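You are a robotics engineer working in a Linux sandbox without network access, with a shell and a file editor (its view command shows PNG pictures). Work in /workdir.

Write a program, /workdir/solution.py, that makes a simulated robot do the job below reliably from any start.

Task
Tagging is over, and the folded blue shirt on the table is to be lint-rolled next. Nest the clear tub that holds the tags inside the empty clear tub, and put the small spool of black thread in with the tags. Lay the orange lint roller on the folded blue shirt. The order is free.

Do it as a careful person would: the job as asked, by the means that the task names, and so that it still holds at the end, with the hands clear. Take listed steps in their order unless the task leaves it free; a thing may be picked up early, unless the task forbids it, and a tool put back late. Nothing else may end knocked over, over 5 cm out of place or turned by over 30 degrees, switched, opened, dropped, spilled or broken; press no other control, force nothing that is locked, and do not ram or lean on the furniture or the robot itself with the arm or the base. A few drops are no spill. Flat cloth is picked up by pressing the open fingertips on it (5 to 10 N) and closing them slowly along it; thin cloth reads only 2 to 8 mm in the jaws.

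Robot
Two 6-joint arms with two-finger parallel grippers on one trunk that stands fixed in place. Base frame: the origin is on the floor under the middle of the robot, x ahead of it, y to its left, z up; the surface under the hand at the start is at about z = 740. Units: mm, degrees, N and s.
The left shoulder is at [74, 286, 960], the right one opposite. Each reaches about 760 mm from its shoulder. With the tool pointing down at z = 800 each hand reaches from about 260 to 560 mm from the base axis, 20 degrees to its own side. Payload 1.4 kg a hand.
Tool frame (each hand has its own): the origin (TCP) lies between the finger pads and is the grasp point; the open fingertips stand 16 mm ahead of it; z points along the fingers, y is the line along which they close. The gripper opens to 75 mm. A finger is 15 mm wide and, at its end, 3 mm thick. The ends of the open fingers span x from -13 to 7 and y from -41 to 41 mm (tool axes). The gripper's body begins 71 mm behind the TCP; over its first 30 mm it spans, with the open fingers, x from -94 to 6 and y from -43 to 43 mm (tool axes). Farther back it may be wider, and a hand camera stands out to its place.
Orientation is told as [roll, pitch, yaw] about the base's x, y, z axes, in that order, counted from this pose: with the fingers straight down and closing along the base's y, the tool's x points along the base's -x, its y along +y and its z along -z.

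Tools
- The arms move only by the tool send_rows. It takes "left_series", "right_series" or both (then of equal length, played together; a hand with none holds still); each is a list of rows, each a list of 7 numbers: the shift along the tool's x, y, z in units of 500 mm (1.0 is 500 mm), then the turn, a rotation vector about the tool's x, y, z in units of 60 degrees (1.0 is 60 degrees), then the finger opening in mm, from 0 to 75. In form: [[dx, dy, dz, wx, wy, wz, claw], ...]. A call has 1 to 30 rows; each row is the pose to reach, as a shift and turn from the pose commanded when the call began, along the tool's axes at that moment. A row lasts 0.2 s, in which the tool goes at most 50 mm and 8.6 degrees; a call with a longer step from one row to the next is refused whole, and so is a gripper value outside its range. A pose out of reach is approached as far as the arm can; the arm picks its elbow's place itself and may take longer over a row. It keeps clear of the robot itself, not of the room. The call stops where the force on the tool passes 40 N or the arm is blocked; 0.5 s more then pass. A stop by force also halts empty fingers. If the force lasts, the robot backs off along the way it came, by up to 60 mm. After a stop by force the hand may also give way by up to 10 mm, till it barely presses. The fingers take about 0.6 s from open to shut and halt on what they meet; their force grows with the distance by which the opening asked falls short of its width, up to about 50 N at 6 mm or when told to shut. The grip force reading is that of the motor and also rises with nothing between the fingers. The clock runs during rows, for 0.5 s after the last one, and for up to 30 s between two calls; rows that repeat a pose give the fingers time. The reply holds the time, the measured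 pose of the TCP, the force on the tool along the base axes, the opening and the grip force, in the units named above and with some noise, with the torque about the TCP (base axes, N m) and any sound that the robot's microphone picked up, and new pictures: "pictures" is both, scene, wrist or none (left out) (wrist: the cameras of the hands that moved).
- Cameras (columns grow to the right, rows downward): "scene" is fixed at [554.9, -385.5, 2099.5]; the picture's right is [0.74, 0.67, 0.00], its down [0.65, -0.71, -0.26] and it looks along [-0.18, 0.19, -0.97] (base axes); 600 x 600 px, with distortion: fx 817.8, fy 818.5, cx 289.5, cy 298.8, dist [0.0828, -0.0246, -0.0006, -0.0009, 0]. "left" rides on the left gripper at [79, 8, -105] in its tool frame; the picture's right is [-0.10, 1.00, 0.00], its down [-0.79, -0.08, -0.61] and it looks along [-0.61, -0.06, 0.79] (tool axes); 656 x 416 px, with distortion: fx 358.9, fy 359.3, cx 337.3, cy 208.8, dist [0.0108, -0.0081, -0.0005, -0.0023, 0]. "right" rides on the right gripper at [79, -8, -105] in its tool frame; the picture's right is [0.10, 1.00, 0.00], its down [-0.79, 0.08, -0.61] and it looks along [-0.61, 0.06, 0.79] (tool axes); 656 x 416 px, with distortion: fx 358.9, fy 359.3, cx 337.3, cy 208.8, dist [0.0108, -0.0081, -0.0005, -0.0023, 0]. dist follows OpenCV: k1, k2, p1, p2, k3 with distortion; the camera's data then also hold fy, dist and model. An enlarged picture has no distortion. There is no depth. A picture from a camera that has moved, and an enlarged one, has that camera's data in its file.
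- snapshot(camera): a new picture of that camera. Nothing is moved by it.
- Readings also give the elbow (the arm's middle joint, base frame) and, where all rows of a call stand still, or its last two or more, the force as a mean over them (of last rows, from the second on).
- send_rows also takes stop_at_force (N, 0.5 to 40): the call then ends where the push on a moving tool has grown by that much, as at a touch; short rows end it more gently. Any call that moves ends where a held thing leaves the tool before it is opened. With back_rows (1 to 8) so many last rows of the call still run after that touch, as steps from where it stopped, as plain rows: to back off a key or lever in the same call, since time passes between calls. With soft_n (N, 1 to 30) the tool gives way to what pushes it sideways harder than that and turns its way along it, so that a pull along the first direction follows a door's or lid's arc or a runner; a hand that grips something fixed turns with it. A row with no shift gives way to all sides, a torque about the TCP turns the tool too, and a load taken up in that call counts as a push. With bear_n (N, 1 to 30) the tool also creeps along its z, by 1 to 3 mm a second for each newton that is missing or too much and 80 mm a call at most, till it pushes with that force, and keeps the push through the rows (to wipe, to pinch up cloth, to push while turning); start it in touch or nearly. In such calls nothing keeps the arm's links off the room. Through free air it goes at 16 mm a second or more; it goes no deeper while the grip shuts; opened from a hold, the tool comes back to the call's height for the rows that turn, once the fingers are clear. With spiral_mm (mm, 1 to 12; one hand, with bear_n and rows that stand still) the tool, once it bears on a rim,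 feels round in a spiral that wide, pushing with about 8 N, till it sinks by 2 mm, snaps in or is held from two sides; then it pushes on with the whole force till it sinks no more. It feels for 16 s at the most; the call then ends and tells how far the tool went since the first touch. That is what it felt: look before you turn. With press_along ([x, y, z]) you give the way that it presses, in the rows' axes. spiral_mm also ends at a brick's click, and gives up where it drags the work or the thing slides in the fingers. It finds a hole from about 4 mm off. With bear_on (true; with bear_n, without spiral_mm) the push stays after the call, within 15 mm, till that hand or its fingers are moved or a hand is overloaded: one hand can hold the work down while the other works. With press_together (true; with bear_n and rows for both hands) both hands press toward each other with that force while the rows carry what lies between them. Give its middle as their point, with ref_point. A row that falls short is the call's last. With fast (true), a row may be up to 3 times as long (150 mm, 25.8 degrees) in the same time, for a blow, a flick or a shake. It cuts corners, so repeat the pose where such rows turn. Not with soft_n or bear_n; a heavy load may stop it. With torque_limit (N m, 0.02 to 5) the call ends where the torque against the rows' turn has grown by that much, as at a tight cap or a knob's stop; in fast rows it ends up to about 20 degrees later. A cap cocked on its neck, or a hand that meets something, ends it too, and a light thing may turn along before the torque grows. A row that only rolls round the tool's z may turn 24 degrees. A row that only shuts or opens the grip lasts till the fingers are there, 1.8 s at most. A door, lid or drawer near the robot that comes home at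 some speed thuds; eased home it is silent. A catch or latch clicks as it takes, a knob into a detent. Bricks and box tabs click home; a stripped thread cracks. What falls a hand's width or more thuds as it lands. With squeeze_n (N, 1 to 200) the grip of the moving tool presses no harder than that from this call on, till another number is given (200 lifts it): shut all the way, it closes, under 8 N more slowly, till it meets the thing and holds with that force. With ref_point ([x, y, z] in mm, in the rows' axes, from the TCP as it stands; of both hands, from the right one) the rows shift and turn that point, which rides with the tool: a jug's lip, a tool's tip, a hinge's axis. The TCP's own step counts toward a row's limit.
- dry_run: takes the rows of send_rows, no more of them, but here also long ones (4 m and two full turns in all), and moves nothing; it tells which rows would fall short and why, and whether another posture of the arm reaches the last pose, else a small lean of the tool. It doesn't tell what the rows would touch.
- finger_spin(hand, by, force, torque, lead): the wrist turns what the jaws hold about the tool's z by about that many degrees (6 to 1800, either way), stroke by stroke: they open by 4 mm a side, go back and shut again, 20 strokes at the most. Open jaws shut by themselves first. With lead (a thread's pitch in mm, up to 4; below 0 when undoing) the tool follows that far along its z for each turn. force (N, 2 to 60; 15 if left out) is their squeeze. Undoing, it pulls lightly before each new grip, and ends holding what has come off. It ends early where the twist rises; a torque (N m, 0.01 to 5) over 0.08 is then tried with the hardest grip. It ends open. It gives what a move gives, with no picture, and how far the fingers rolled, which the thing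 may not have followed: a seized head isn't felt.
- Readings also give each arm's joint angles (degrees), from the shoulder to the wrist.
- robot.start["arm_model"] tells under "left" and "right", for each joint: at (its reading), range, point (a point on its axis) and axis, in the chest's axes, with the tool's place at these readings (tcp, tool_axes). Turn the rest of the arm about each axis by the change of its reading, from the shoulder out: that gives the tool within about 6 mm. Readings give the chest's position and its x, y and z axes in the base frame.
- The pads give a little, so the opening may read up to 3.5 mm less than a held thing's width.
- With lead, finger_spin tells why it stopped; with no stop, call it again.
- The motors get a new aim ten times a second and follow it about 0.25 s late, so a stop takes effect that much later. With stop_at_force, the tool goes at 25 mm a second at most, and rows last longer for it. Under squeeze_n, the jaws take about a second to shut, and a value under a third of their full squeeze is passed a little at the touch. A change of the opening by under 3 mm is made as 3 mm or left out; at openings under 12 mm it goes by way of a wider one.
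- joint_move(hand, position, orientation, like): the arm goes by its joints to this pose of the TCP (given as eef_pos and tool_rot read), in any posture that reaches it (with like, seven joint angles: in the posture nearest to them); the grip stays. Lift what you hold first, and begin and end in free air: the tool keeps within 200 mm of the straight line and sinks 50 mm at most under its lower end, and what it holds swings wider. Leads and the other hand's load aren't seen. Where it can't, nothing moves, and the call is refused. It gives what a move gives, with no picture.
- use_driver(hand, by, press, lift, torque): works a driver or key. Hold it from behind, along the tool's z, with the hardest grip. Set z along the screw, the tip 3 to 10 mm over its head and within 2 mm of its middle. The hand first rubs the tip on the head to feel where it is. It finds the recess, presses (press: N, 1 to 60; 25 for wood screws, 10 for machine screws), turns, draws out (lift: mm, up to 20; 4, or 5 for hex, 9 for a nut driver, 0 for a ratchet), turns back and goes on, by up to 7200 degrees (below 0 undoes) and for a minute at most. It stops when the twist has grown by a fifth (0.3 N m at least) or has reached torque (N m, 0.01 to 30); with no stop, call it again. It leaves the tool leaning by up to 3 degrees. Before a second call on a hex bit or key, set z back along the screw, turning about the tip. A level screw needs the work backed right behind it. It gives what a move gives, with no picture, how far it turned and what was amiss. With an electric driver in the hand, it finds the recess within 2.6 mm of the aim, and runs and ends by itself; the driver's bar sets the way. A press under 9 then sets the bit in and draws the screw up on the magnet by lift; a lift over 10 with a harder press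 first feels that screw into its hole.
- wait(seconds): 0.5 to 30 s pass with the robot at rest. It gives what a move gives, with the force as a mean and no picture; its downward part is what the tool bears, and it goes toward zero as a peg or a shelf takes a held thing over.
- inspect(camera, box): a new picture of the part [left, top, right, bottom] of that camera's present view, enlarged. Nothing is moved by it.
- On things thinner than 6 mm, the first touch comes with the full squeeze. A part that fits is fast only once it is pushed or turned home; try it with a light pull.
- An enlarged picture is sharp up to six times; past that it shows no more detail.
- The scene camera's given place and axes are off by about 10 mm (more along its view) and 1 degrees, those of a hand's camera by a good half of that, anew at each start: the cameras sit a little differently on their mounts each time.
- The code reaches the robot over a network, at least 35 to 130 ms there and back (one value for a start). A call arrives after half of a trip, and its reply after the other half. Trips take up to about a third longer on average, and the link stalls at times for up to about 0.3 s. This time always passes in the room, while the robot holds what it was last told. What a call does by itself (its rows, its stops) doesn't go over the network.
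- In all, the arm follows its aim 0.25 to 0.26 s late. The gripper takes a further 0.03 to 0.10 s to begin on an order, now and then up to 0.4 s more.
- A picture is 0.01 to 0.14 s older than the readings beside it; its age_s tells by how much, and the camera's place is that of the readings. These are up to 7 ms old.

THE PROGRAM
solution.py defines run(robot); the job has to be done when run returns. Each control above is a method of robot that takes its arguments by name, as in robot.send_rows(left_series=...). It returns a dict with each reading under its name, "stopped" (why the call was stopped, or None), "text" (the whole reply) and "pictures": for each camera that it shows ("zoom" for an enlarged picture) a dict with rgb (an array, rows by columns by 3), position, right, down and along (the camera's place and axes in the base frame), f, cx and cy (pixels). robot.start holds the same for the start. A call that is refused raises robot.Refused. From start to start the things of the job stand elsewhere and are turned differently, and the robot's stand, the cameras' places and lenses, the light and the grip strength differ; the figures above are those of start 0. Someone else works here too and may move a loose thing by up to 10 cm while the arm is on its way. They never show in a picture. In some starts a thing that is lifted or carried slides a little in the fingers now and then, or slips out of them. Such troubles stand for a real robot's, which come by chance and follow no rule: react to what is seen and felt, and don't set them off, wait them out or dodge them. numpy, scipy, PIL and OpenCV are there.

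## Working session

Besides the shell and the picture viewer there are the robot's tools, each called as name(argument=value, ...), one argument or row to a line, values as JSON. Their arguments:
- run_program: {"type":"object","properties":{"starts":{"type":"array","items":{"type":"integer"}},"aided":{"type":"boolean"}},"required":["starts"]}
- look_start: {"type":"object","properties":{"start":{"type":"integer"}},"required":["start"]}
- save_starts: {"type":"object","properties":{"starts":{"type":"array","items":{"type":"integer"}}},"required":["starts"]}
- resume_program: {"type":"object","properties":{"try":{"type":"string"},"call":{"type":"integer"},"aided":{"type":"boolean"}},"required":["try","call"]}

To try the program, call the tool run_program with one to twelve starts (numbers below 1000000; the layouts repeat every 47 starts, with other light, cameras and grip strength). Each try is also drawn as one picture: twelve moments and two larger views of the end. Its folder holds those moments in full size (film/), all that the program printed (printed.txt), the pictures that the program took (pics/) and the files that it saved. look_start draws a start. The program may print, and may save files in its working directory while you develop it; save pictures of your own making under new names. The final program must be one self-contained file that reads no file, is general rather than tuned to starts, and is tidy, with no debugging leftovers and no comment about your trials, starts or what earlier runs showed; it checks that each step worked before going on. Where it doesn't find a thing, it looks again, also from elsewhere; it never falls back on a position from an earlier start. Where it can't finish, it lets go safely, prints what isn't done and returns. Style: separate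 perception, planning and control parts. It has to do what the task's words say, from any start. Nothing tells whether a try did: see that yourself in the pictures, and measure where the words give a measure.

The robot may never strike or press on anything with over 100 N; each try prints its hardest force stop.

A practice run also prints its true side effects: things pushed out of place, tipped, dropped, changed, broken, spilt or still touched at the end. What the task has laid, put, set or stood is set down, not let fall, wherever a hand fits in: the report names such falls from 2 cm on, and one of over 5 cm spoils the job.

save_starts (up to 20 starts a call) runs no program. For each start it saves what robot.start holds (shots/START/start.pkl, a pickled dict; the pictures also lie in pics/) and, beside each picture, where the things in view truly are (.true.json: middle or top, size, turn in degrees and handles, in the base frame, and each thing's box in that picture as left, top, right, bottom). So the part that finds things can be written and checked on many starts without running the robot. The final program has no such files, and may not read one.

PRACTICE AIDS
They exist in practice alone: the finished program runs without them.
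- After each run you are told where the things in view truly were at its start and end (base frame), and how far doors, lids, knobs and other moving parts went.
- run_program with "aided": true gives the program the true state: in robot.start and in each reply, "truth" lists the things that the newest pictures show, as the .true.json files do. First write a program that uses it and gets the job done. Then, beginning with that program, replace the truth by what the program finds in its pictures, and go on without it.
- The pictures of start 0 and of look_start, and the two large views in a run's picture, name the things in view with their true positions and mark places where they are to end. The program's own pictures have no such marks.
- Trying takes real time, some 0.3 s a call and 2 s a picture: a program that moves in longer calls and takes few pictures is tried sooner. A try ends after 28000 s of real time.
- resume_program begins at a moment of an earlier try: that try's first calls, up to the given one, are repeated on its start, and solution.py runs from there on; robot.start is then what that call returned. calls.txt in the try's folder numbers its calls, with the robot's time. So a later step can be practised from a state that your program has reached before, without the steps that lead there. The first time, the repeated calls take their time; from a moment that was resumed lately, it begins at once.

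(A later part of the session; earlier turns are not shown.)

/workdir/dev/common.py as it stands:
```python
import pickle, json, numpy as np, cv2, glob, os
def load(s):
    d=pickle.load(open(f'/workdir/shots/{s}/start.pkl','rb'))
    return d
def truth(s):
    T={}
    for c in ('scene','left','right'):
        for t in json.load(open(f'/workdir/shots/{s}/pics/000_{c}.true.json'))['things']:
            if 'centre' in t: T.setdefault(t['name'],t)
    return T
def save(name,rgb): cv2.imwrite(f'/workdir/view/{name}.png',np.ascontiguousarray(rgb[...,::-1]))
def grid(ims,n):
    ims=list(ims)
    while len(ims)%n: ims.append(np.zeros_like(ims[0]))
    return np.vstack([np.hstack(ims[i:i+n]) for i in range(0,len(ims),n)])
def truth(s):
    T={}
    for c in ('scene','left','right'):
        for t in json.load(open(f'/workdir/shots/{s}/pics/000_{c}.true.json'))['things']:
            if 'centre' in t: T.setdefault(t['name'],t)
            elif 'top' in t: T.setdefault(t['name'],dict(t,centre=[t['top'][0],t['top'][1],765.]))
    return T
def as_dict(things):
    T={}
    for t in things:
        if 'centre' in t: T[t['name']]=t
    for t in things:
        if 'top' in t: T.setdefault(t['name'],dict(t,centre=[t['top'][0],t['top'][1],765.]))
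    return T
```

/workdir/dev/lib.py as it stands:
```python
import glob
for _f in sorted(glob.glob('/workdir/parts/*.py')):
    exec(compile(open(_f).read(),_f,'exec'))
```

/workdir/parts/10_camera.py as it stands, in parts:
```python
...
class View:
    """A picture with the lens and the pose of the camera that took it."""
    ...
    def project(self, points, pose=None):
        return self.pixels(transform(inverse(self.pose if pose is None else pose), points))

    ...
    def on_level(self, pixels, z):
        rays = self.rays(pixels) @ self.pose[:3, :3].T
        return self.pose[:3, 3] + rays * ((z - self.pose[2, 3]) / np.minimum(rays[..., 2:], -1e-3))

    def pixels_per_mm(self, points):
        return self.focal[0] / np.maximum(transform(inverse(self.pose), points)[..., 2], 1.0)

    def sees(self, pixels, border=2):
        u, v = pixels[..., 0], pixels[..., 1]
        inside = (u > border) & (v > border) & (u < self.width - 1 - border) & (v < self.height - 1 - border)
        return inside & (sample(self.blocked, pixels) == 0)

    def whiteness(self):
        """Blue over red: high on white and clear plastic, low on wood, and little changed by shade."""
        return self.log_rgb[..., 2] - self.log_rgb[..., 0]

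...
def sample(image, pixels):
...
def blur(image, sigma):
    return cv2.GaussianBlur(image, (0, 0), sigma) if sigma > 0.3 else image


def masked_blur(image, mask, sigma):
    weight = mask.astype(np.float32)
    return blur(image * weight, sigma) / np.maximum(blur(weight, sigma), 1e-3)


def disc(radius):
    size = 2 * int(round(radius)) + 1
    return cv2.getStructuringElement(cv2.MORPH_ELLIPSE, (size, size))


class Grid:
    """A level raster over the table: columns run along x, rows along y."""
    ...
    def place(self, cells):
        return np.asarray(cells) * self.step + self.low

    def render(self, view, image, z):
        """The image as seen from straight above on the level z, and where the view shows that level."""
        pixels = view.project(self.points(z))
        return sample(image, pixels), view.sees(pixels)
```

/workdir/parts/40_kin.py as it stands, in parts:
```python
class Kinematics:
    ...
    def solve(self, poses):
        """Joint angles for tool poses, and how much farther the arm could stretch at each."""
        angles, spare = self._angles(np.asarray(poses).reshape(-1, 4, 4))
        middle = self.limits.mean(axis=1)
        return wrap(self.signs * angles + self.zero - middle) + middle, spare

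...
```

View /workdir/view/a.png

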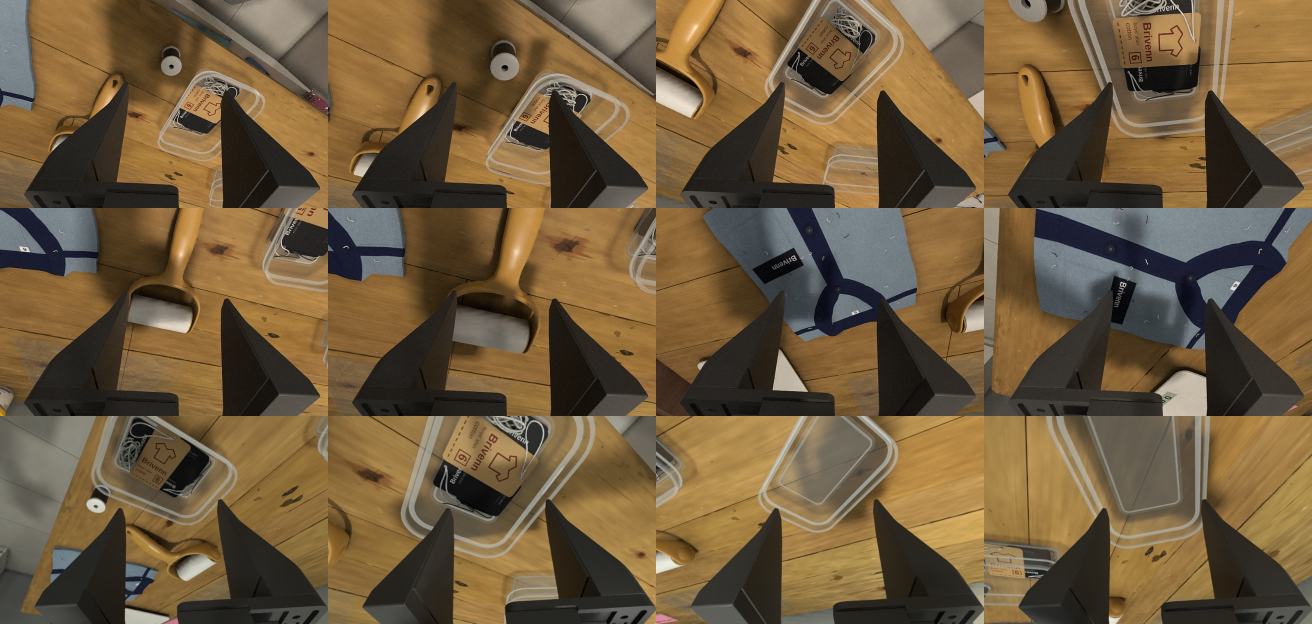

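```bash
cd /workdir; cat > parts/20_map.py <<'E'

# ======================================================================================
# Perception: the table's grain as a map that tells where a hand camera truly is
# ======================================================================================

def wood_mask(view):
    """Pixels with the colour of the table."""
    colour = blur(view.log_rgb, 1.0)
    white, green = colour[..., 2] - colour[..., 0], colour[..., 1] - colour[..., 0]
    warm = (white < -0.45) & (green < -0.05) & (view.blocked == 0)
    if warm.sum() < 500:
        return warm
    usual = np.percentile(white[warm], 25)
    wood = ((white < 0.62 * usual) & (green < 0.0) & (green > 0.85 * white)).astype(np.uint8)
    wood = cv2.morphologyEx(wood, cv2.MORPH_CLOSE, disc(2))
    return cv2.morphologyEx(wood, cv2.MORPH_OPEN, disc(2)) > 0


def grain(lightness, mask, fine):
    """Detail of the size `fine` (in cells), freed of shade and brought to an even contrast."""
    detail = masked_blur(lightness, mask, fine) - masked_blur(lightness, mask, 3.5 * fine)
    contrast = np.sqrt(masked_blur(detail * detail, mask, 7 * fine) + 0.008 ** 2)
    return np.where(mask, detail / contrast, 0.0).astype(np.float32)


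def moved_camera(pose, step):
    """The camera pose after a shift and a turn about its own centre, both in base axes."""
    return make_pose(turn(step[3:]) @ pose[:3, :3], pose[:3, 3] + step[:3])


def table_flow(points, centre):
    """How points seen on the table shift with each of the six steps of `moved_camera`."""
    rays = points - centre
    motion = np.zeros(points.shape[:-1] + (3, 6))
    motion[..., :3] = np.eye(3)
    for axis in range(3):
        motion[..., 3 + axis] = np.cross(np.eye(3)[axis], rays)
    return motion[..., :2, :] - (rays[..., :2] / rays[..., 2:])[..., None] * motion[..., 2:, :]


class TableMap:
    """The bare table as the scene camera shows it, laid out flat."""

    LOW, HIGH = np.array([-150.0, -950.0]), np.array([1150.0, 1050.0])
    RANGE = 340.0

    def __init__(self, views):
        self.grid = Grid(self.LOW, self.HIGH, 1.0)
        self.lightness = np.zeros((self.grid.rows, self.grid.columns), np.float32)
        self.wood = np.zeros(self.lightness.shape, bool)
        self.seen = np.zeros(self.lightness.shape, bool)
        for view in views:
            self._add(view)

    def _add(self, view):
        corners = view.on_level([[0, 0], [view.width, 0], [0, view.height], [view.width, view.height]], TABLE_Z)
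        grid, window = self._window(corners.min(axis=0)[:2], corners.max(axis=0)[:2])
        layers = np.dstack([blur(view.lightness(), 0.4 * view.pixels_per_mm(corners).mean()),
                            wood_mask(view).astype(np.float32)])
        layers, seen = grid.render(view, layers, TABLE_Z)
        lightness, wood = layers[..., 0], layers[..., 1] > 0.99
        shared = seen & wood & self.wood[window]
        if shared.sum() > 200:
            lightness = lightness + np.median((self.lightness[window] - lightness)[shared])
        new = seen & ~self.seen[window]
        self.lightness[window][new] = lightness[new]
        self.wood[window][new] = wood[new]
        self.seen[window] |= seen

    def _window(self, low, high, step=1):
        low = np.clip(np.floor(low), self.LOW, self.HIGH - 20)
        high = np.clip(np.ceil(high), low + 20, self.HIGH)
        (x0, y0), (x1, y1) = (low - self.LOW).astype(int), (high - self.LOW).astype(int)
        return Grid(low, high, float(step)), np.s_[y0:y1:step, x0:x1:step]

    def _layer(self, low, high, step, fine):
        grid, window = self._window(low, high, step)
        full = np.s_[window[0].start:window[0].stop, window[1].start:window[1].stop]
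        wood = self.wood[full]
        lightness = masked_blur(self.lightness[full], wood, 0.5 * (step - 1))[::step, ::step]
        return grid, grain(lightness, wood[::step, ::step], fine), wood[::step, ::step]

    def _extent(self, view, usable):
        rows, columns = np.nonzero(usable[::8, ::8])
        points = view.on_level(8.0 * np.stack([columns, rows], axis=1), TABLE_Z)[:, :2]
        points = points[np.linalg.norm(points - view.pose[:2, 3], axis=1) < self.RANGE]
        return (points.min(axis=0), points.max(axis=0)) if len(points) > 100 else None

    def _seen_grain(self, view, usable, grid, fine):
        scale = view.focal[0] / (1.25 * (view.pose[2, 3] - TABLE_Z))
        layers = np.dstack([masked_blur(view.lightness(), usable, 0.45 * grid.step * scale),
                            usable.astype(np.float32)])
        layers, seen = grid.render(view, layers, TABLE_Z)
        near = np.linalg.norm(grid.points(0.0)[..., :2] - view.pose[:2, 3], axis=-1) < self.RANGE
        mask = seen & near & (layers[..., 1] > 0.99)
        return grain(layers[..., 0], mask, fine), mask

    def _coarse_steps(self, view, usable, extent, count=3):
        """The likeliest camera steps: those under which most patches of the picture agree with the map."""
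        size, reach, step = 24, 45, 2
        pad = (reach + size) * step
        grid, known, _ = self._layer(extent[0] - pad, extent[1] + pad, step, 0.7)
        seen, mask = self._seen_grain(view, usable, grid, 0.7)
        padded = np.pad(known, reach)
        centres, scores = [], []
        for row, column in itertools.product(range(0, grid.rows - size, 18), range(0, grid.columns - size, 18)):
            patch = np.s_[row:row + size, column:column + size]
            if mask[patch].mean() > 0.45:
                around = padded[row:row + size + 2 * reach, column:column + size + 2 * reach]
                scores.append(cv2.matchTemplate(around, seen[patch], cv2.TM_CCORR) / size ** 2)
                centres.append([*grid.place([column + size / 2, row + size / 2]), TABLE_Z])
        if len(centres) < 5:
            return []
        scores = [np.maximum(cv2.dilate(score, disc(1)), 0.0) ** 2 for score in scores]
        flow = table_flow(np.array(centres), view.pose[:3, 3]) / step
        common = flow.mean(axis=0)
        half, angles, found = 28, rad(np.arange(-8.0, 8.1, 2.0)), []
        for bend in itertools.product((-14.0, 0.0, 14.0), angles, angles, rad(np.arange(-9.0, 9.1, 1.5))):
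            offsets = np.rint((flow - common)[:, :, 2:] @ bend).astype(int).clip(half - reach, reach - half)
            total = sum(score[reach + dy - half:reach + dy + half + 1, reach + dx - half:reach + dx + half + 1]
                        for score, (dx, dy) in zip(scores, offsets))
            _, best, _, peak = cv2.minMaxLoc(total)
            found.append((best, np.array(peak) - half, np.array(bend)))
        steps, peaks = [], []
        for _, peak, bend in sorted(found, key=lambda item: -item[0]):
            if len(steps) < count and all(np.linalg.norm(peak - other) > 4 for other in peaks):
                peaks.append(peak)
                steps.append(np.concatenate([(peak - common[:, 2:] @ bend) * step, bend]))
        return steps

    def _align(self, view, usable, extent, stages):
        """Moves the view's pose till its grain lies on the map's; gives their agreement."""
        agreement = 0.0
        for step, fine, rounds in stages:
            grid, known, wood = self._layer(extent[0] - 40, extent[1] + 40, step, fine)
            slope = np.dstack(np.gradient(known, step)[::-1])
            inner = cv2.erode(wood.astype(np.uint8), disc(2)) > 0
            points = grid.points(TABLE_Z)
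            for _ in range(rounds):
                seen, mask = self._seen_grain(view, usable, grid, fine)
                both = inner & (cv2.erode(mask.astype(np.uint8), disc(2)) > 0)
                if both.sum() * step ** 2 < 5000:
                    return 0.0
                alike = masked_blur(seen * known, both, 10.0 / step)
                weight = np.clip(alike[both], 0.0, 1.0) + 0.1
                own_slope = np.dstack(np.gradient(seen, step)[::-1])[both]
                flow = table_flow(points[both], view.pose[:3, 3])
                ours, theirs = (np.einsum("ni,nij->nj", part, flow) for part in (own_slope, slope[both]))
                mean = (ours + theirs) / 2
                normal = (mean * weight[:, None]).T @ mean
                change = 1.4 * np.linalg.solve(normal + 1e-6 * np.diag(np.diag(normal)),
                                               (mean * weight[:, None]).T @ (seen - known)[both])
                view.pose = moved_camera(view.pose, change)
                agreement = float(np.corrcoef(seen[both], known[both])[0, 1])
                if np.abs(flow @ change).mean() < 0.04 * step:
                    break
        return agreement

    def locate(self, view, trusted):
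        """Sets the true pose of a hand camera's view, from its present pose as a guess; tells if that worked."""
        guess = view.pose
        usable = wood_mask(view) & (view.blocked == 0)
        extent = self._extent(view, usable)
        if extent is None:
            return False
        rough, exact = [(3, 1.0, 6), (2, 0.8, 8)], [(1, 1.0, 6)]
        tries = [(self._align(view, usable, extent, rough), view.pose)] if trusted else []
        if not tries or tries[0][0] < 0.55:
            view.pose = guess
            for step in self._coarse_steps(view, usable, extent):
                view.pose = moved_camera(guess, step)
                tries.append((self._align(view, usable, extent, rough), view.pose))
                if tries[-1][0] > 0.55:
                    break
        agreement, view.pose = max(tries, key=lambda item: item[0], default=(0.0, guess))
        view.agreement = (agreement, self._align(view, usable, extent, exact))
        if agreement > 0.4:
            return True
        view.pose = guess
        return False

E
cat > dev/t2.py <<'E'
import sys,time; sys.path.insert(0,'/workdir/dev')
from common import *
from lib import *
np.set_printoptions(precision=1,suppress=True,linewidth=200)
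for s in map(int,sys.argv[1:]):
    D=pickle.load(open(f'/workdir/runs/004_start{s}/log.pkl','rb'))
    t=time.time(); M=TableMap([View(e['pic']) for e in D['log'] if e['kind']=='tile']); print('map',time.time()-t)
    for e in D['log']:
        if e['kind']!='wrist': continue
        v=View(e['pic']); t=time.time(); ok=M.locate(v,False)
        print(s,e['hand'],e['name'][:8],ok,np.round(getattr(v,'agreement',0),2).tolist(),v.pose[:3,3]-v.read_pose[:3,3],np.degrees(turn_vector(v.pose[:3,:3]@v.read_pose[:3,:3].T)),np.array(e['read'][e['hand']+'_joint angles']),'%.1fs'%(time.time()-t))
g=grain(M.lightness,M.wood,1.0)
save('a',np.dstack([np.clip(g*40+128,0,255).astype(np.uint8)]*3)[300:1400,300:1100])
E
python3 dev/t2.py 0 12 9
```

```text
map 0.3348867893218994
0 right thread s True [0.81, 0.77] [ 17.5 -44.3   9.1] [0.9 1.7 0.9] [ -9.4   4.1   0.  119.   57.1  89.6   0.1] 0.8s
0 right thread s True [0.84, 0.82] [ 15.6 -36.   12.8] [1.1 2.2 1.6] [-14.9  13.5   0.  123.2  42.7  89.9  38.6] 0.6s
0 right tag tub True [0.73, 0.71] [ 20.7 -51.2   6.1] [-1.7  1.2  1.4] [35.3 27.8  0.  88.  64.  89.5  0.4] 1.2s
0 right tag tub True [0.57, 0.58] [ 12.1 -42.8   5.9] [-1.5  2.4  1.4] [28.8 30.1  0.  99.2 50.  89.8 83.4] 1.0s
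0 right lint rol True [0.69, 0.66] [ 13.7 -48.5   4. ] [-1.4  2.   1.6] [20.2 50.6  0.  45.8 62.6 90.3  0.3] 0.9s
0 right lint rol True [0.75, 0.72] [  7.8 -36.6   5.1] [-0.7  2.7  1.8] [15.3 62.8  0.  40.  66.4 89.4 84.9] 0.9s
0 right folded b True [0.91, 0.85] [ 19.2 -40.6  12.8] [1.6 1.4 1. ] [-28.   31.2   0.   82.8  65.6  90.6   0.1] 0.7s
0 right folded b True [0.87, 0.81] [ 23.3 -44.3   6.8] [1.8 1.3 1.2] [-23.8  38.    0.   86.2  54.9  90.3 -40.7] 0.7s
0 left tag tub True [0.65, 0.63] [ 19.5 -42.6  -7.7] [1.7 1.5 3. ] [51.  45.7  0.  55.2 68.6 89.8  0.3] 0.8s
0 left tag tub True [0.56, 0.55] [ 20.6 -41.1  -7.4] [1.8 1.5 3.1] [51.2 56.5  0.  51.2 62.6 89.7  0.4] 0.9s
0 left lower pl True [0.78, 0.76] [ 19.9 -45.1  -8.8] [0.  1.4 3.3] [16.6 27.9  0.  88.9 63.1 90.2 -0.2] 1.1s
0 left lower pl True [0.66, 0.66] [ 20.  -45.2  -7.3] [0.2 1.5 3.4] [16.5 37.3  0.  88.2 54.6 90.2  0. ] 1.0s
map 0.23722314834594727
12 right thread s True [0.75, 0.77] [ 16.1 -10.1   4.2] [-0.5  1.4  2.1] [  3.    3.4   0.  119.8  56.9  89.4   0.1] 0.8s
12 right thread s True [0.65, 0.67] [16.7 -9.8  5. ] [-0.7  1.6  2.1] [  3.2  15.2   0.  121.1  42.8  89.4   0.1] 0.8s
12 right tag tub True [0.79, 0.78] [19.4 -6.5  6.5] [-2.2  1.2  2. ] [ 34.3  12.5   0.  110.3  58.   89.9   0.3] 0.9s
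12 right tag tub True [0.74, 0.74] [19.7 -7.9  6.2] [-2.2  1.2  2.2] [ 34.3  23.2   0.  110.2  46.4  89.8   0.2] 0.9s
12 right lint rol True [0.96, 0.93] [12.5 -9.   4.9] [-2.8  1.7  1.6] [20.1 44.8  0.  59.  36.1 90.   0. ] 0.4s
12 right lint rol True [0.66, 0.68] [13.   2.8  3.1] [-3.1  1.6  1.5] [ 24.7  56.7   0.   54.5  38.1  92.2 -85.6] 0.9s
12 right folded b True [0.89, 0.85] [ 14.6 -10.9   6.8] [1.1 2.  2.2] [-27.7  31.3   0.   83.6  65.6  90.3  -0.2] 0.8s
12 right folded b True [0.84, 0.82] [15.1 -9.1  5.7] [1.  1.9 2.2] [-27.9  40.9   0.   82.3  57.3  90.4  -0.3] 0.6s
12 left tag tub True [0.8, 0.73] [15.4  2.7  9.6] [ 3.4 -0.2 -2.7] [60.  47.4  0.  52.7 69.6 89.7  0.5] 0.8s
12 left tag tub True [0.74, 0.73] [10.8  6.5  5.4] [ 3.1 -0.1 -2.9] [56.5 54.2  0.  54.7 60.7 89.5 41.4] 0.9s
12 left lower pl True [0.92, 0.9] [11.6  3.9 11.3] [ 1.5  1.4 -2.6] [20.9 43.2  0.  64.2 72.5 90.3  0.2] 1.1s
12 left lower pl True [0.73, 0.75] [20.5 -2.9  8.2] [ 1.7  1.4 -2.6] [ 26.5  43.1   0.   79.   58.2  90.1 -84. ] 0.7s
map 0.3213188648223877
9 right thread s True [0.65, 0.64] [ -2.5 -25.    4.3] [-0.6  0.4  2.1] [ 22.5  12.2   0.  108.9  58.4  89.6   0.3] 1.1s
9 right thread s True [0.58, 0.62] [ -1.5 -25.1   3. ] [-0.6  0.4  2.1] [ 22.5  23.6   0.  109.3  46.7  89.6   0.4] 0.9s
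9 right tag tub True [0.64, 0.62] [  2.1 -23.7   1. ] [-0.6 -0.   2.3] [32.9 33.4  0.  79.1 67.  89.8  0. ] 1.0s
9 right tag tub True [0.63, 0.6] [ -6.2 -23.2   0.6] [-1.1  0.3  2.3] [29.1 41.1  0.  80.4 57.5 89.8 40.5] 0.9s
9 right lint rol True [0.67, 0.67] [ -2.8 -27.9   4.2] [-0.5  0.5  2.1] [ 7.2 49.6  0.  51.3 78.5 90.1  0.2] 1.1s
9 right lint rol True [0.63, 0.64] [ -1.9 -28.6   3.3] [-0.4  0.6  2.1] [ 7.3 61.4  0.  44.4 74.4 90.2  0.2] 1.0s
9 right folded b True [0.74, 0.7] [-13.2 -28.7   4.3] [0.3 0.5 2.1] [-24.9  42.3   0.   65.5  71.9  90.3   0. ] 0.8s
9 right folded b True [0.84, 0.79] [-18.2 -20.8   2.9] [0.3 0.6 2.4] [-28.4  48.3   0.   67.8  63.2  90.1  40.8] 0.6s
9 left tag tub True [0.66, 0.59] [ 0.2 -0.   3.5] [ 3.   2.1 -1.3] [48.6 51.7  0.  44.2 73.  90.1  0.4] 0.9s
9 left tag tub True [0.67, 0.69] [-0.3 -7.1 -1.3] [ 2.8  2.9 -1.3] [43.6 63.6  0.  39.5 76.  89.9 84.9] 1.0s
9 left lower pl True [0.89, 0.88] [ 1.6 -4.4  3.8] [ 0.8  3.2 -1.1] [16.7 50.5  0.  48.7 71.4 90.3  0.2] 1.0s
9 left lower pl True [0.89, 0.88] [ 4.1 -3.   1.7] [ 0.8  3.  -1. ] [ 20.1  55.5   0.   51.9  61.8  90.5 -41.2] 0.9s
```

```bash
cd /workdir; cat > dev/cache.py <<'E'
import sys,time; sys.path.insert(0,'/workdir/dev')
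from common import *
from lib import *
for s in (0,3,7,9,12):
    D=pickle.load(open(f'/workdir/runs/004_start{s}/log.pkl','rb'))
    M=TableMap([View(e['pic']) for e in D['log'] if e['kind']=='tile'])
    for e in D['log']:
        if e['kind']!='wrist': continue
        v=View(e['pic']); ok=M.locate(v,False); e['pose']=v.pose; e['ok']=ok
        if not ok or v.agreement[0]<.55: print(s,e['hand'],e['name'],ok,getattr(v,'agreement',0))
    pickle.dump(D,open(f'/workdir/dev/d{s}.pkl','wb'))
E
python3 dev/cache.py
cat > dev/t3.py <<'E'
import sys,time; sys.path.insert(0,'/workdir/dev')
from common import *
from lib import *
log=pickle.load(open('/workdir/runs/003_start0/log.pkl','rb'))
ims=[]
def local(v,P,half,step,z):
    g=Grid([-half[0],-half[1]],half,step); return sample(v.rgb,v.project(transform(P,g.points(z))))
v=View(log[2]['pictures']['zoom']); c=v.on_level([296,304],791)
a=local(v,flat_pose(c[0],c[1],rad(118+90)),(110,70),0.25,51)
v=View(log[3]['pictures']['zoom']); c=v.on_level([335,335],763)
b=local(v,flat_pose(c[0],c[1],rad(-179+90)),(110,70),0.25,20)
im=np.vstack([a,b])
save('a',im)
E
python3 dev/t3.py
```

```text
(no output)
```

View /workdir/view/a.png

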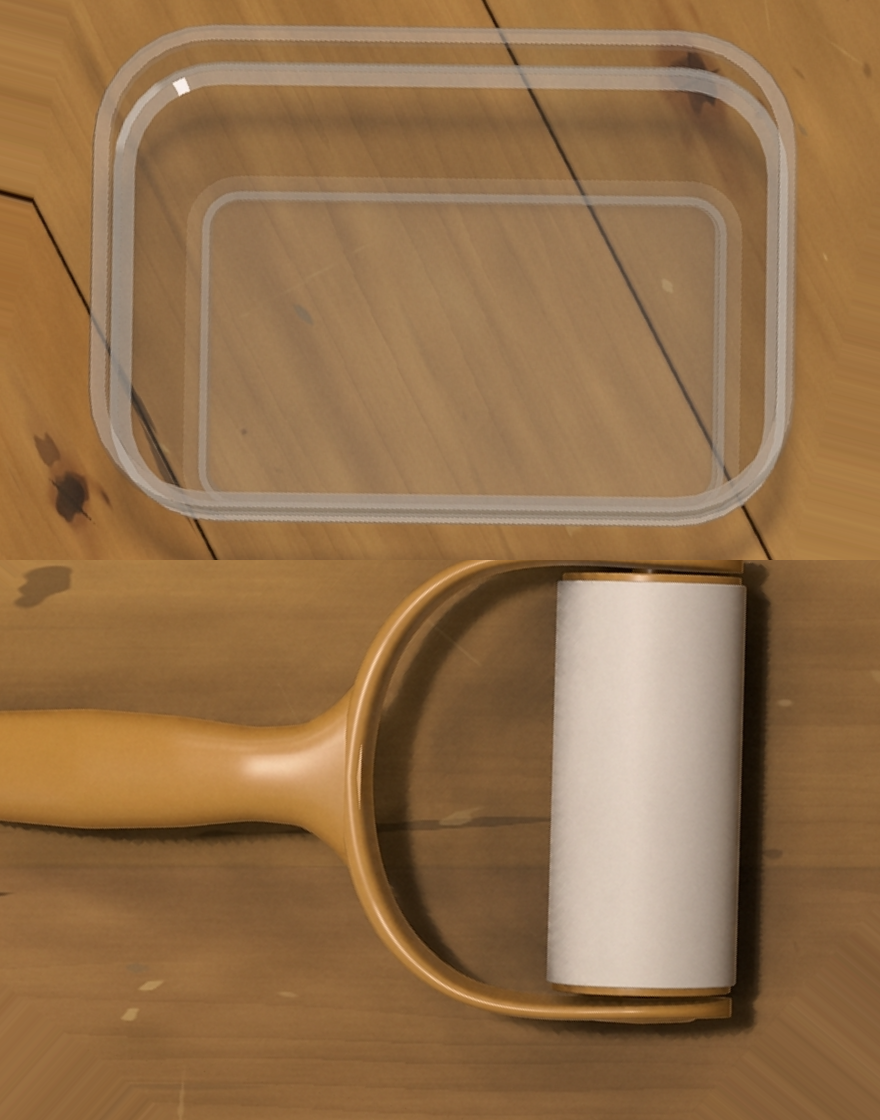

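```bash
cd /workdir; cat > parts/25_fit.py <<'E'

# ======================================================================================
# Perception: fitting the edges of a known shape
# ======================================================================================

@dataclass
class Edges:
    """Points on a thing's edges, each with the edge's direction and the way to its paler side."""
    points: np.ndarray
    along: np.ndarray
    paler: np.ndarray

    @staticmethod
    def join(parts):
        return Edges(*(np.concatenate([getattr(part, name) for part in parts])
                       for name in ("points", "along", "paler")))


@dataclass
class Fit:
    pose: np.ndarray
    share: float = 0.0      # of the edge points in view, the share that lies on an edge of the picture
    in_view: float = 0.0    # the share of the edge points that is in view


ON_TABLE = np.eye(6)[:, [0, 1, 5]]
UPRIGHT = np.eye(6)[:, [0, 1, 2, 5]]
FREE = np.eye(6)


def rounded_outline(half_x, half_y, radius, z, count):
    """Evenly spaced points of a rounded rectangle, with their outward normals."""
    core = np.array([half_x - radius, half_y - radius])
    angles = np.concatenate([np.linspace(k, k + 1, 24) for k in range(4)]) * np.pi / 2
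    corners = np.repeat(core * [[1, 1], [-1, 1], [-1, -1], [1, -1]], 24, axis=0)
    path = corners + radius * np.stack([np.cos(angles), np.sin(angles)], axis=1)
    path, angles = np.vstack([path, path[:1]]), np.append(angles, 2 * np.pi)
    length = np.concatenate([[0.0], np.cumsum(np.linalg.norm(np.diff(path, axis=0), axis=1) + 1e-9)])
    at = (np.arange(count) + 0.5) / count * length[-1]
    angles = np.interp(at, length, angles)
    points = np.stack([np.interp(at, length, path[:, 0]), np.interp(at, length, path[:, 1]), np.full(count, z)], axis=1)
    return points, np.stack([np.cos(angles), np.sin(angles), np.zeros(count)], axis=1)


def ring_edges(ring, count, pale_inside):
    points, outward = rounded_outline(*ring, count)
    return Edges(points, np.cross(UP, outward), -outward if pale_inside else outward)


def project_edges(view, edges, pose):
    """Pixels of the edge points, and their normals in the picture, pointing to the paler side."""
    pixels = view.project(transform(pose, edges.points))
    along = unit(view.project(transform(pose, edges.points + edges.along)) - pixels)
    paler = view.project(transform(pose, edges.points + edges.paler)) - pixels
    normals = np.stack([-along[:, 1], along[:, 0]], axis=1)
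    return pixels, normals * np.sign(np.sum(normals * paler, axis=1))[:, None]


def find_edges(view, image, edges, pose, reach_mm, least):
    """For each edge point, how far along its normal the picture grows paler, and how sharply."""
    pixels, normals = project_edges(view, edges, pose)
    scale = view.pixels_per_mm(transform(pose, edges.points))
    reach = np.maximum(reach_mm * scale, 2.0)
    offsets = reach[:, None] * np.linspace(-1, 1, 21)
    sideways = np.stack([-normals[:, 1], normals[:, 0]], axis=1)[:, None]
    spots = pixels[:, None] + offsets[..., None] * normals[:, None]
    half = np.clip(0.6 * scale, 1.0, 2.0)[:, None, None] * normals[:, None]
    rise = np.mean([sample(image, spots + side * sideways + half) - sample(image, spots + side * sideways - half)
                    for side in (-2.0, 0.0, 2.0)], axis=0)
    peaks = (rise[:, 1:-1] >= rise[:, :-2]) & (rise[:, 1:-1] > rise[:, 2:])
    liking = np.where(peaks, np.minimum(rise[:, 1:-1], 4 * least), 0.0) * (1 - 0.6 * np.linspace(-0.9, 0.9, 19) ** 2)
    index, best = np.arange(len(pixels)), 1 + np.argmax(liking, axis=1)
    before, at, after = (rise[index, best + k] for k in (-1, 0, 1))
    between = np.clip(0.5 * (after - before) / np.maximum(2 * at - before - after, 1e-6), -0.5, 0.5)
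    visible = view.sees(pixels, 4) & view.sees(spots[:, 0]) & view.sees(spots[:, -1])
    found = visible & (liking.max(axis=1) > 0) & (at > least)
    return pixels, normals, offsets[index, best] + between * reach / 10, reach, visible, found


def stepped(pose, step):
    return make_pose(turn(step[3:]) @ pose[:3, :3], pose[:3, 3] + step[:3])


def fit_edges(view, image, shape, pose, freedom=ON_TABLE, reaches=(4.0, 3.0, 2.0, 1.5, 1.5), least=0.05):
    """Moves the pose, in the ways that `freedom` allows, till the edges of `shape(pose)` lie on the image's."""
    sizes = np.array([1.0, 1.0, 1.0, 0.01, 0.01, 0.01])
    for reach_mm in reaches:
        edges = shape(pose)
        pixels, normals, offsets, reach, _, found = find_edges(view, image, edges, pose, reach_mm, least)
        if found.sum() < 12:
            return Fit(pose)
        steps = (sizes[:, None] * freedom).T
        slopes = np.stack([np.sum((view.project(transform(stepped(pose, step), edges.points)) - pixels) * normals, axis=1)
                           for step in steps], axis=1)[found]
        change, weight = np.zeros(len(steps)), np.ones(len(slopes))
        for _ in range(4):
            weighted = slopes * weight[:, None]
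            change = np.linalg.solve(weighted.T @ slopes + 0.05 * np.eye(len(steps)), weighted.T @ offsets[found])
            weight = 1 / (1 + ((offsets[found] - slopes @ change) / (0.25 * reach[found])) ** 2) ** 1.5
        pose = stepped(pose, change @ steps)
    _, _, offsets, reach, visible, found = find_edges(view, image, shape(pose), pose, 1.5, least)
    close = found & (np.abs(offsets) < 0.6 * reach)
    return Fit(pose, close.sum() / max(visible.sum(), 1), visible.mean())

E
cat > dev/t4.py <<'E'
import sys,time; sys.path.insert(0,'/workdir/dev')
from common import *
from lib import *
from scipy.optimize import least_squares
np.set_printoptions(precision=2,suppress=True,linewidth=200)
# rings: half_x(short), half_y(long), radius, z
G=np.array([[62.5,89.5,27,51],[58.3,85.3,23,51],[59.3,86.3,24,40],[54,81,19,40],[41.5,68.5,9,1],[39.5,66.5,7,1]])
pale=[1,0,1,0,1,0]
def shape_of(G): return Edges.join([ring_edges(g,100,p) for g,p in zip(G,pale)])
obs=[]
for s in (0,3,7,9,12):
    D=pickle.load(open(f'/workdir/dev/d{s}.pkl','rb'))
    for e in D['log']:
        if e['kind']!='wrist' or 'tub' not in e['name']: continue
        v=View(e['pic']); v.pose=e['pose']; t=D['T'][e['name']]
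        v.blocked=cv2.dilate(cv2.morphologyEx((v.rgb.max(axis=2)<70).astype(np.uint8),cv2.MORPH_OPEN,disc(3)),disc(3))
        img=blur(v.whiteness(),.7); E=Edges.join([ring_edges(g,60,p) for g,p in zip(G[:4],pale)])
        # brute search
        gy,gx=np.gradient(blur(img,1.5)); best=(-1,None); off=v.pose[:3,3]-v.read_pose[:3,3]
        for dy in rad(np.array([-1.5,0,1.5])):
            P0=flat_pose(*t['centre'][:2],rad(t['yaw'])+dy); px,n=project_edges(v,E,P0)
            sh=np.array([[a,b,0] for a in np.arange(-30,31,1.5) for b in np.arange(-30,31,1.5)])+[off[0],off[1],0]
            px=v.project(transform(P0,E.points)[None]+sh[:,None]); sc=(np.clip(sample(gx,px)*n[:,0]+sample(gy,px)*n[:,1],-.04,.04)*v.sees(px)).mean(axis=1)
            if sc.max()>best[0]: best=(sc.max(),shifted(P0,sh[sc.argmax()]))
        f=fit_edges(v,img,lambda p:E,best[1],FREE)
        if f.share>.5: obs.append([v,img,f.pose,s,e['name']])
print(len(obs))
for it in range(5):
    E=shape_of(G); rows=[]
    for o in obs:
        f=fit_edges(o[0],o[1],lambda p:E,o[2],FREE,reaches=(2,1.5,1.5)); o[2]=f.pose
        px,n,off,reach,vis,found=find_edges(o[0],o[1],E,o[2],2.5 if it<3 else 1.5,0.04)
        rows.append((px+n*off[:,None],n,found))
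    def res(x):
        g=G+np.concatenate([[0,0,x[0],0],x[1:21]]).reshape(6,4); E2=shape_of(g); out=[]
        for k,(o,(tg,n,found)) in enumerate(zip(obs,rows)):
            p=stepped(o[2],x[21+6*k:27+6*k]*[1,1,1,.01,.01,.01])
            out.append(np.sum((o[0].project(transform(p,E2.points))-tg)*n,axis=1)[found])
        return np.concatenate(out+[0.1*x])
    r=least_squares(res,np.zeros(21+6*len(obs)),loss='soft_l1',f_scale=.5,max_nfev=4)
    G=G+np.concatenate([[0,0,r.x[0],0],r.x[1:21]]).reshape(6,4)
    for k,o in enumerate(obs): o[2]=stepped(o[2],r.x[21+6*k:27+6*k]*[1,1,1,.01,.01,.01])
print(G,np.median(np.abs(r.fun)))
E=shape_of(G[:4])
for o in obs:
    f=fit_edges(o[0],o[1],lambda p:E,o[2],FREE); print(o[3],o[4][:5],f.pose[:3,3],np.degrees(f.pose[:2,2]),round(f.share,2),round(f.in_view,2))
E
time python3 dev/t4.py
```

```text
21
[[62.5  89.5  30.89 51.  ]
 [58.14 85.23 26.15 49.42]
 [59.75 86.8  28.2  36.58]
 [54.1  81.18 22.32 34.87]
 [42.32 69.39 10.59  1.12]
 [39.11 66.11  7.5   1.37]] 0.18713657770858522
0 tag t [ 386.36 -121.22  737.47] [-0.1   0.18] 0.94 0.69
3 tag t [358.14 191.47 739.79] [-0.09 -0.08] 1.0 0.48
3 tag t [357.28 192.18 739.57] [-0.11 -0.09] 0.87 0.63
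3 tag t [357.53 191.98 739.55] [-0.25  0.19] 0.85 0.63
7 tag t [ 433.9  -122.44  739.24] [-0.14 -0.06] 0.84 0.84
7 tag t [ 434.06 -121.76  739.15] [-0.16  0.37] 1.0 0.56
7 tag t [ 433.8  -122.    739.62] [-0.26 -0.04] 0.94 0.62
7 tag t [ 433.43 -122.47  740.15] [0.02 0.01] 0.93 0.7
7 lower [419.37  91.12 739.95] [0.04 0.09] 0.91 0.78
7 lower [419.61  90.93 739.53] [-0.06 -0.17] 1.0 0.68
9 tag t [393.29 -93.85 742.  ] [-0.18 -0.05] 0.86 0.84
9 tag t [393.3  -92.88 741.66] [-0.14  0.56] 1.0 0.57
9 tag t [392.97 -91.35 743.05] [0.01 0.65] 0.86 0.85
9 tag t [392.95 -94.02 742.49] [-0.08  0.27] 0.96 0.65
9 lower [540.23 144.37 742.14] [-0.12  0.35] 0.87 0.82
9 lower [540.54 145.26 742.2 ] [-0.19  0.25] 1.0 0.6
12 tag t [ 317.73 -135.    739.81] [0.12 0.14] 0.79 0.88
12 tag t [ 317.53 -135.6   739.76] [-0.2  -0.01] 0.92 0.52
12 tag t [ 317.45 -135.55  740.35] [-0.05  0.53] 0.94 0.71
12 lower [475.45 138.17 739.48] [-0.25  0.24] 0.89 0.8
12 lower [475.08 137.88 739.51] [-0.    0.15] 0.85 0.8
real	0m13.722s
user	0m16.751s
sys	0m0.890s
```

```bash
cd /workdir
cat >> parts/25_fit.py <<'E'

def edge_evidence(view, image, edges, poses, blur_px, cap):
    """For many poses at once: the mean capped rise of the image across the edges."""
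    smooth = blur(image, blur_px)
    rises = np.dstack(np.gradient(smooth)[::-1]) * (2.5 * blur_px)
    scores = []
    for chunk in np.array_split(np.asarray(poses), max(1, len(poses) * len(edges.points) // 150000)):
        local = inverse(view.pose) @ chunk
        at, ahead, paler = (view.pixels(points @ local[:, :3, :3].transpose(0, 2, 1) + local[:, None, :3, 3])
                            for points in (edges.points, edges.points + edges.along, edges.points + edges.paler))
        normals = unit((ahead - at)[..., ::-1] * [-1, 1])
        normals *= np.sign(np.sum(normals * (paler - at), axis=-1, keepdims=True))
        rise = np.clip(np.sum(sample(rises, at) * normals, axis=-1) / cap, -0.5, 1.0)
        visible = view.sees(at)
        scores.append((rise * visible).sum(axis=1) / np.maximum(visible.sum(axis=1), 0.3 * len(edges.points)))
    return np.concatenate(scores)


def poses_around(pose, shifts, turns=((0.0, 0.0, 0.0),)):
    """The pose with every combination of the given shifts and turns about its own origin."""
    shifts = np.asarray(shifts, float)
    poses = np.tile(np.eye(4), (len(turns), len(shifts), 1, 1))
    poses[:, :, :3, :3] = (turn(np.asarray(turns, float)) @ pose[:3, :3])[:, None]
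    poses[:, :, :3, 3] = pose[:3, 3] + shifts
    return poses.reshape(-1, 4, 4)


def lattice(*axes):
    """All points of a lattice; each axis is given as (half range, step)."""
    values = [np.arange(-int(half / step), int(half / step) + 1) * step for half, step in axes]
    return np.array(list(itertools.product(*values)), float)

E
cat > dev/t5.py <<'E'
import sys,time; sys.path.insert(0,'/workdir/dev')
from common import *
from lib import *
np.set_printoptions(precision=1,suppress=True,linewidth=200)
log=pickle.load(open('/workdir/runs/003_start0/log.pkl','rb'))
vo=View(log[5]['pictures']['left']); vc=View(log[7]['pictures']['left'])
a=np.array([-0.6095,-0.059,0.7905]); r=np.array([-0.1,1,0]); a=unit(a); r=unit(r-a*(r@a)); 
mount=make_pose(np.array([r,np.cross(a,r),a]).T,[79.2,8,-104.7])
vo.pose=vc.pose=mount
def bound(v,side,which,rows):
    R=blur(v.rgb[...,0].astype(np.float32),.6); out=[]
    m=cv2.morphologyEx((R<75).astype(np.uint8),cv2.MORPH_OPEN,disc(1))
    n,l=cv2.connectedComponents(m); seed={(0,-1):(330,150),(0,1):(300,480),(1,-1):(300,290),(1,1):(300,370)}[(v is vc,side)]
    m=l==l[seed]
    for y in rows:
        xs=np.nonzero(m[y])[0]
        if not len(xs): continue
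        if v is vo: xs=xs[(xs<338) if side<0 else (xs>338)]
        if not len(xs): continue
        out.append((xs.min()-.5 if which<0 else xs.max()+.5,y))
    return np.array(out)
for side in (-1,1):
    o=bound(vo,side,side,range(150,385)); c=bound(vc,side,side,range(150,385))
    ro=vo.rays(o)@mount[:3,:3].T; rc=vc.rays(c)@mount[:3,:3].T
    ko=ro[:,0]/ro[:,2]; kc=rc[:,0]/rc[:,2]
    print('side',side,'apex',o[0],c[0])
    for i in list(range(2,30,7))+list(range(37,len(o),16)):
        yc=np.interp(-ko[i],-kc,rc[:,1]/rc[:,2]); yo=ro[i,1]/ro[i,2]; dz=side*37.5/(yo-yc)
        print('  out',o[i],mount[:3,3]+ro[i]/ro[i,2]*dz)
    o=bound(vo,side,-side,range(150,365)); ro=vo.rays(o)@mount[:3,:3].T
    for i in list(range(2,30,7))+list(range(37,len(o),40)):
        print('  in',o[i],mount[:3,3]+ro[i]*(side*37.5-8)/ro[i,1])
E
python3 dev/t5.py
```

```text
side -1 apex [227.5 174. ] [334.5 164. ]
  out [225.5 176. ] [ 13.6 -38.6   4.8]
  out [219.5 183. ] [ 13.8 -39.5   0. ]
  out [214.5 190. ] [ 13.4 -40.5  -3.5]
  out [209.5 197. ] [ 13.5 -41.   -7.6]
  out [198.5 211. ] [ 13.9 -42.1 -15.6]
  out [183.5 227. ] [ 13.6 -44.7 -22.5]
  out [165.5 243. ] [  6.2 -53.9 -20.7]
  out [148.5 259. ] [ 14.  -49.6 -35.8]
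  out [129.5 275. ] [ 14.6 -51.8 -41.8]
  out [112.5 291. ] [ 14.4 -54.  -46.6]
  out [ 95.5 307. ] [ 14.2 -56.  -51. ]
  out [ 77.5 323. ] [ 14.2 -57.9 -55.3]
  out [ 59.5 339. ] [ 14.2 -59.6 -59.3]
  out [ 45.5 355. ] [ 14.  -60.6 -62.9]
  out [ 33.5 371. ] [ 14.3 -60.5 -66.6]
  in [234.5 176. ] [ 10.2 -37.5  10. ]
  in [236.5 183. ] [  7.2 -37.5   9.7]
  in [239.5 190. ] [  3.4 -37.5  10.4]
  in [241.5 197. ] [  0.3 -37.5  10.1]
  in [241.5 211. ] [ -3.3 -37.5   5.7]
  in [242.5 251. ] [-13.9 -37.5  -5.7]
  in [240.5 291. ] [-21.5 -37.5 -18.7]
  in [239.5 331. ] [-29.5 -37.5 -30.1]
side 1 apex [445.5 154. ] [337.5 164. ]
  out [448.5 156. ] [15.1 39.9  2.8]
  out [454.5 163. ] [14.7 40.9 -1.3]
  out [459.5 170. ] [14.2 41.6 -5. ]
  out [465.5 177. ] [14.  42.4 -9. ]
  out [477.5 191. ] [ 13.9  43.8 -16.7]
  out [495.5 207. ] [ 14.   46.3 -25. ]
  out [517.5 223. ] [ 14.3  49.2 -32.7]
  out [538.5 239. ] [ 14.4  51.7 -39.2]
  out [560.5 255. ] [ 14.7  54.  -45.4]
  out [581.5 271. ] [ 14.7  56.  -50.5]
  out [605.5 287. ] [ 15.7  57.7 -55.9]
  out [620.5 303. ] [ 14.2  59.5 -59. ]
  out [633.5 319. ] [ 13.3  60.4 -62.2]
  out [645.5 335. ] [ 13.3  60.3 -65.8]
  out [655.5 351. ] [ 12.4  60.7 -68.5]
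  out [655.5 367. ] [  8.7  61.5 -69.7]
  out [655.5 383. ] [  6.3  61.3 -71.5]
  in [438.5 156. ] [13.3 37.5  6.5]
  in [437.5 163. ] [10.1 37.5  7.1]
  in [437.5 170. ] [ 7.6 37.5  6.3]
  in [436.5 177. ] [ 4.3 37.5  6.8]
  in [437.5 191. ] [ 0.1 37.5  3.8]
  in [443.5 231. ] [-8.6 37.5 -8.6]
  in [450.5 271. ] [-15.6  37.5 -21.2]
  in [456.5 311. ] [-23.2  37.5 -31.9]
  in [463.5 351. ] [-29.1  37.5 -42.6]
```

```bash
cd /workdir; cat > parts/28_hand.py <<'E'

# ======================================================================================
# Perception: the hand in its own camera
# ======================================================================================

# A finger, in tool axes: its back as (thickness, z) at x = 7, and the far edge of its pad as (x, z).
FINGER_BACK = np.array([[1.8, 15.0], [2.8, 10.0], [4.2, 3.0], [5.6, -5.0], [8.0, -13.0], [12.0, -23.0],
                        [16.5, -35.0], [20.5, -45.0], [22.7, -51.0], [23.0, -57.0]])
FINGER_PAD = np.array([[5.0, 17.0], [-5.0, 16.7], [-8.5, 15.3], [-18.0, 3.5], [-25.5, -9.0], [-32.0, -20.0],
                       [-37.0, -31.0]])
WIDE_OPEN = 75.0


def finger_lines(gap, side):
    back = np.stack([np.full(len(FINGER_BACK), 7.0), side * (gap / 2 + FINGER_BACK[:, 0]), FINGER_BACK[:, 1]], axis=1)
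    pad = np.stack([FINGER_PAD[:, 0], np.full(len(FINGER_PAD), side * gap / 2), FINGER_PAD[:, 1]], axis=1)
    return back, pad


def line_edges(corners, paler, spacing):
    parts = []
    for start, end in zip(corners[:-1], corners[1:]):
        count = max(1, int(round(np.linalg.norm(end - start) / spacing)))
        points = start + (np.arange(count)[:, None] + 0.5) / count * (end - start)
        parts.append(Edges(points, np.tile(unit(end - start), (count, 1)), np.tile(paler, (count, 1))))
    return Edges.join(parts)


def open_finger_edges():
    parts = []
    for side in (-1, 1):
        back, pad = finger_lines(WIDE_OPEN, side)
        parts += [line_edges(back[:-1], [0.0, side, 0.0], 1.5), line_edges(pad[:-1], [0.0, -side, 0.0], 1.5)]
    return Edges.join(parts)


def find_open_fingers(view, told_tool):
    """Where the tool truly is, for the view's pose, as its open fingers show."""
    edges, image = open_finger_edges(), view.log_rgb[..., 0]
    along = view.pose[:3, :3]
    poses = poses_around(told_tool, lattice((14, 1.0), (14, 1.0), (22, 2.0)) @ along.T)
    sparse = Edges(edges.points[::3], edges.along[::3], edges.paler[::3])
    best = poses[np.argmax(edge_evidence(view, image, sparse, poses, 2.5, 0.5))]
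    rough = fit_edges(view, blur(image, 0.7), lambda _: edges, best, FREE[:, :3], (2.0, 1.5, 1.0), 0.12)
    return fit_edges(view, blur(image, 0.7), lambda _: edges, rough.pose, FREE, (1.0, 1.0, 1.0), 0.12)


def fill_hull(view, mask, points):
    local = transform(inverse(view.pose), points)
    pixels = view.pixels(local[local[:, 2] > 15.0])
    if len(pixels) >= 3:
        cv2.fillConvexPoly(mask, cv2.convexHull(np.rint(pixels).astype(np.int32)), 1)


def block_fingers(view, tool, gap):
    """Marks what the fingers and the gripper's body hide."""
    mask = np.zeros_like(view.blocked)
    for side in (-1, 1):
        back, pad = finger_lines(gap, side)
        pad = np.vstack([pad, [[-60.0, side * gap / 2, -60.0]]])
        for top, bottom in ((18.0, -5.1), (4.0, -23.1), (-8.0, -61.0)):
            part = np.vstack([back, pad, back * [1, 0, 1] + [0, side * gap / 2, 0]])
            fill_hull(view, mask, transform(tool, part[(part[:, 2] <= top) & (part[:, 2] >= bottom)]))
    body = [(x, y, z) for x in (7.0, -90.0) for y in (-gap / 2 - 24, gap / 2 + 24) for z in (-56.0, -80.0)]
    fill_hull(view, mask, transform(tool, body))
    fill_hull(view, mask, transform(tool, [(x, y, z) for x in (7.0, -90.0) for y in (-45, 45) for z in (-54.0, -80.0)]))
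    view.blocked |= cv2.dilate(mask, disc(4))

E
cat > dev/t6.py <<'E'
import sys,time; sys.path.insert(0,'/workdir/dev')
from common import *
from lib import *
np.set_printoptions(precision=1,suppress=True,linewidth=200)
out={h:[] for h in HANDS}; ims=[]
for s in range(40):
    d=load(s)
    for h in HANDS:
        v=View(d['pictures'][h]); T=read_tool_pose(d,h); t=time.time(); f=find_open_fingers(v,T); e=inverse(T)@f.pose
        out[h].append([*e[:3,3],*np.degrees(turn_vector(e[:3,:3])),f.share*100])
        if f.share<.75: print(s,h,np.array(out[h][-1]))
for h in HANDS:
    o=np.array(out[h]); o=o[o[:,-1]>75]; print(h,len(o),o.mean(0),o.std(0),np.abs(o).max(0))
print(time.time()-t)
D=pickle.load(open(f'/workdir/dev/d9.pkl','rb'))
for e in D['log']:
    if e['kind']!='wrist': continue
    v=View(e['pic']); T=read_tool_pose(e['read'],e['hand']); f=find_open_fingers(v,T); x=inverse(T)@f.pose
    print(e['hand'],x[:3,3],np.degrees(turn_vector(x[:3,:3])),round(f.share,2))
def ov(v,tool,gap):
    block_fingers(v,tool,gap); im=v.rgb.copy(); c,_=cv2.findContours(v.blocked,cv2.RETR_LIST,cv2.CHAIN_APPROX_NONE); cv2.drawContours(im,c,-1,(0,255,0),1); return im
log=pickle.load(open('/workdir/runs/003_start0/log.pkl','rb'))
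vo=View(log[5]['pictures']['left']); vc=View(log[7]['pictures']['left']); d=load(0)
m=inverse(View(d['pictures']['left']).pose)@read_tool_pose(d,'left')
f=find_open_fingers(vo,vo.pose@m); m=inverse(vo.pose)@f.pose
save('a',np.hstack([ov(vo,f.pose,75),ov(vc,vc.pose@m,0)]))
E
python3 dev/t6.py
```

```text
left 40 [-1.3 -1.2 -1.1 -0.1 -0.5 -0.5 98. ] [5.2 3.8 5.3 0.4 0.4 0.4 2.8] [ 13.4  10.3  14.5   1.    1.5   1.4 100. ]
right 40 [ 0.5 -0.1 -0.4  0.1 -0.5  0.4 91.9] [4.7 3.5 6.4 0.4 0.4 0.5 3.5] [10.3  6.9 13.1  0.9  1.3  1.1 98.8]
0.1890721321105957
right [ 0.2  7.  -4.2] [ 0.  -0.8  0.2] 0.99
right [ 0.5  6.4 -4.2] [-0.1 -0.7 -0.1] 0.96
right [ 0.4  7.4 -4.3] [ 0.  -0.3  0.1] 1.0
right [ 0.9  6.6 -4.2] [ 0.1 -0.3  0.1] 0.99
right [ 0.8  6.2 -4.1] [ 0.  -0.5  0.1] 0.98
right [ 0.6  6.5 -4.4] [-0.2 -0.6 -0.2] 0.92
right [ 1.5  7.9 -4.5] [ 0.2 -0.9  0.7] 0.87
right [ 1.5  6.6 -3.9] [ 0.4 -1.   0.7] 0.66
left [-0.8  0.3 -2.2] [ 0.4 -0.2 -0.1] 0.99
left [-1.6  0.6 -3.2] [ 0.3 -0.3 -0.2] 1.0
left [-1.5  0.9 -3.6] [ 0.4 -0.3 -0.3] 1.0
left [-1.8  1.  -3.7] [ 0.6 -0.3  0.2] 0.97
```

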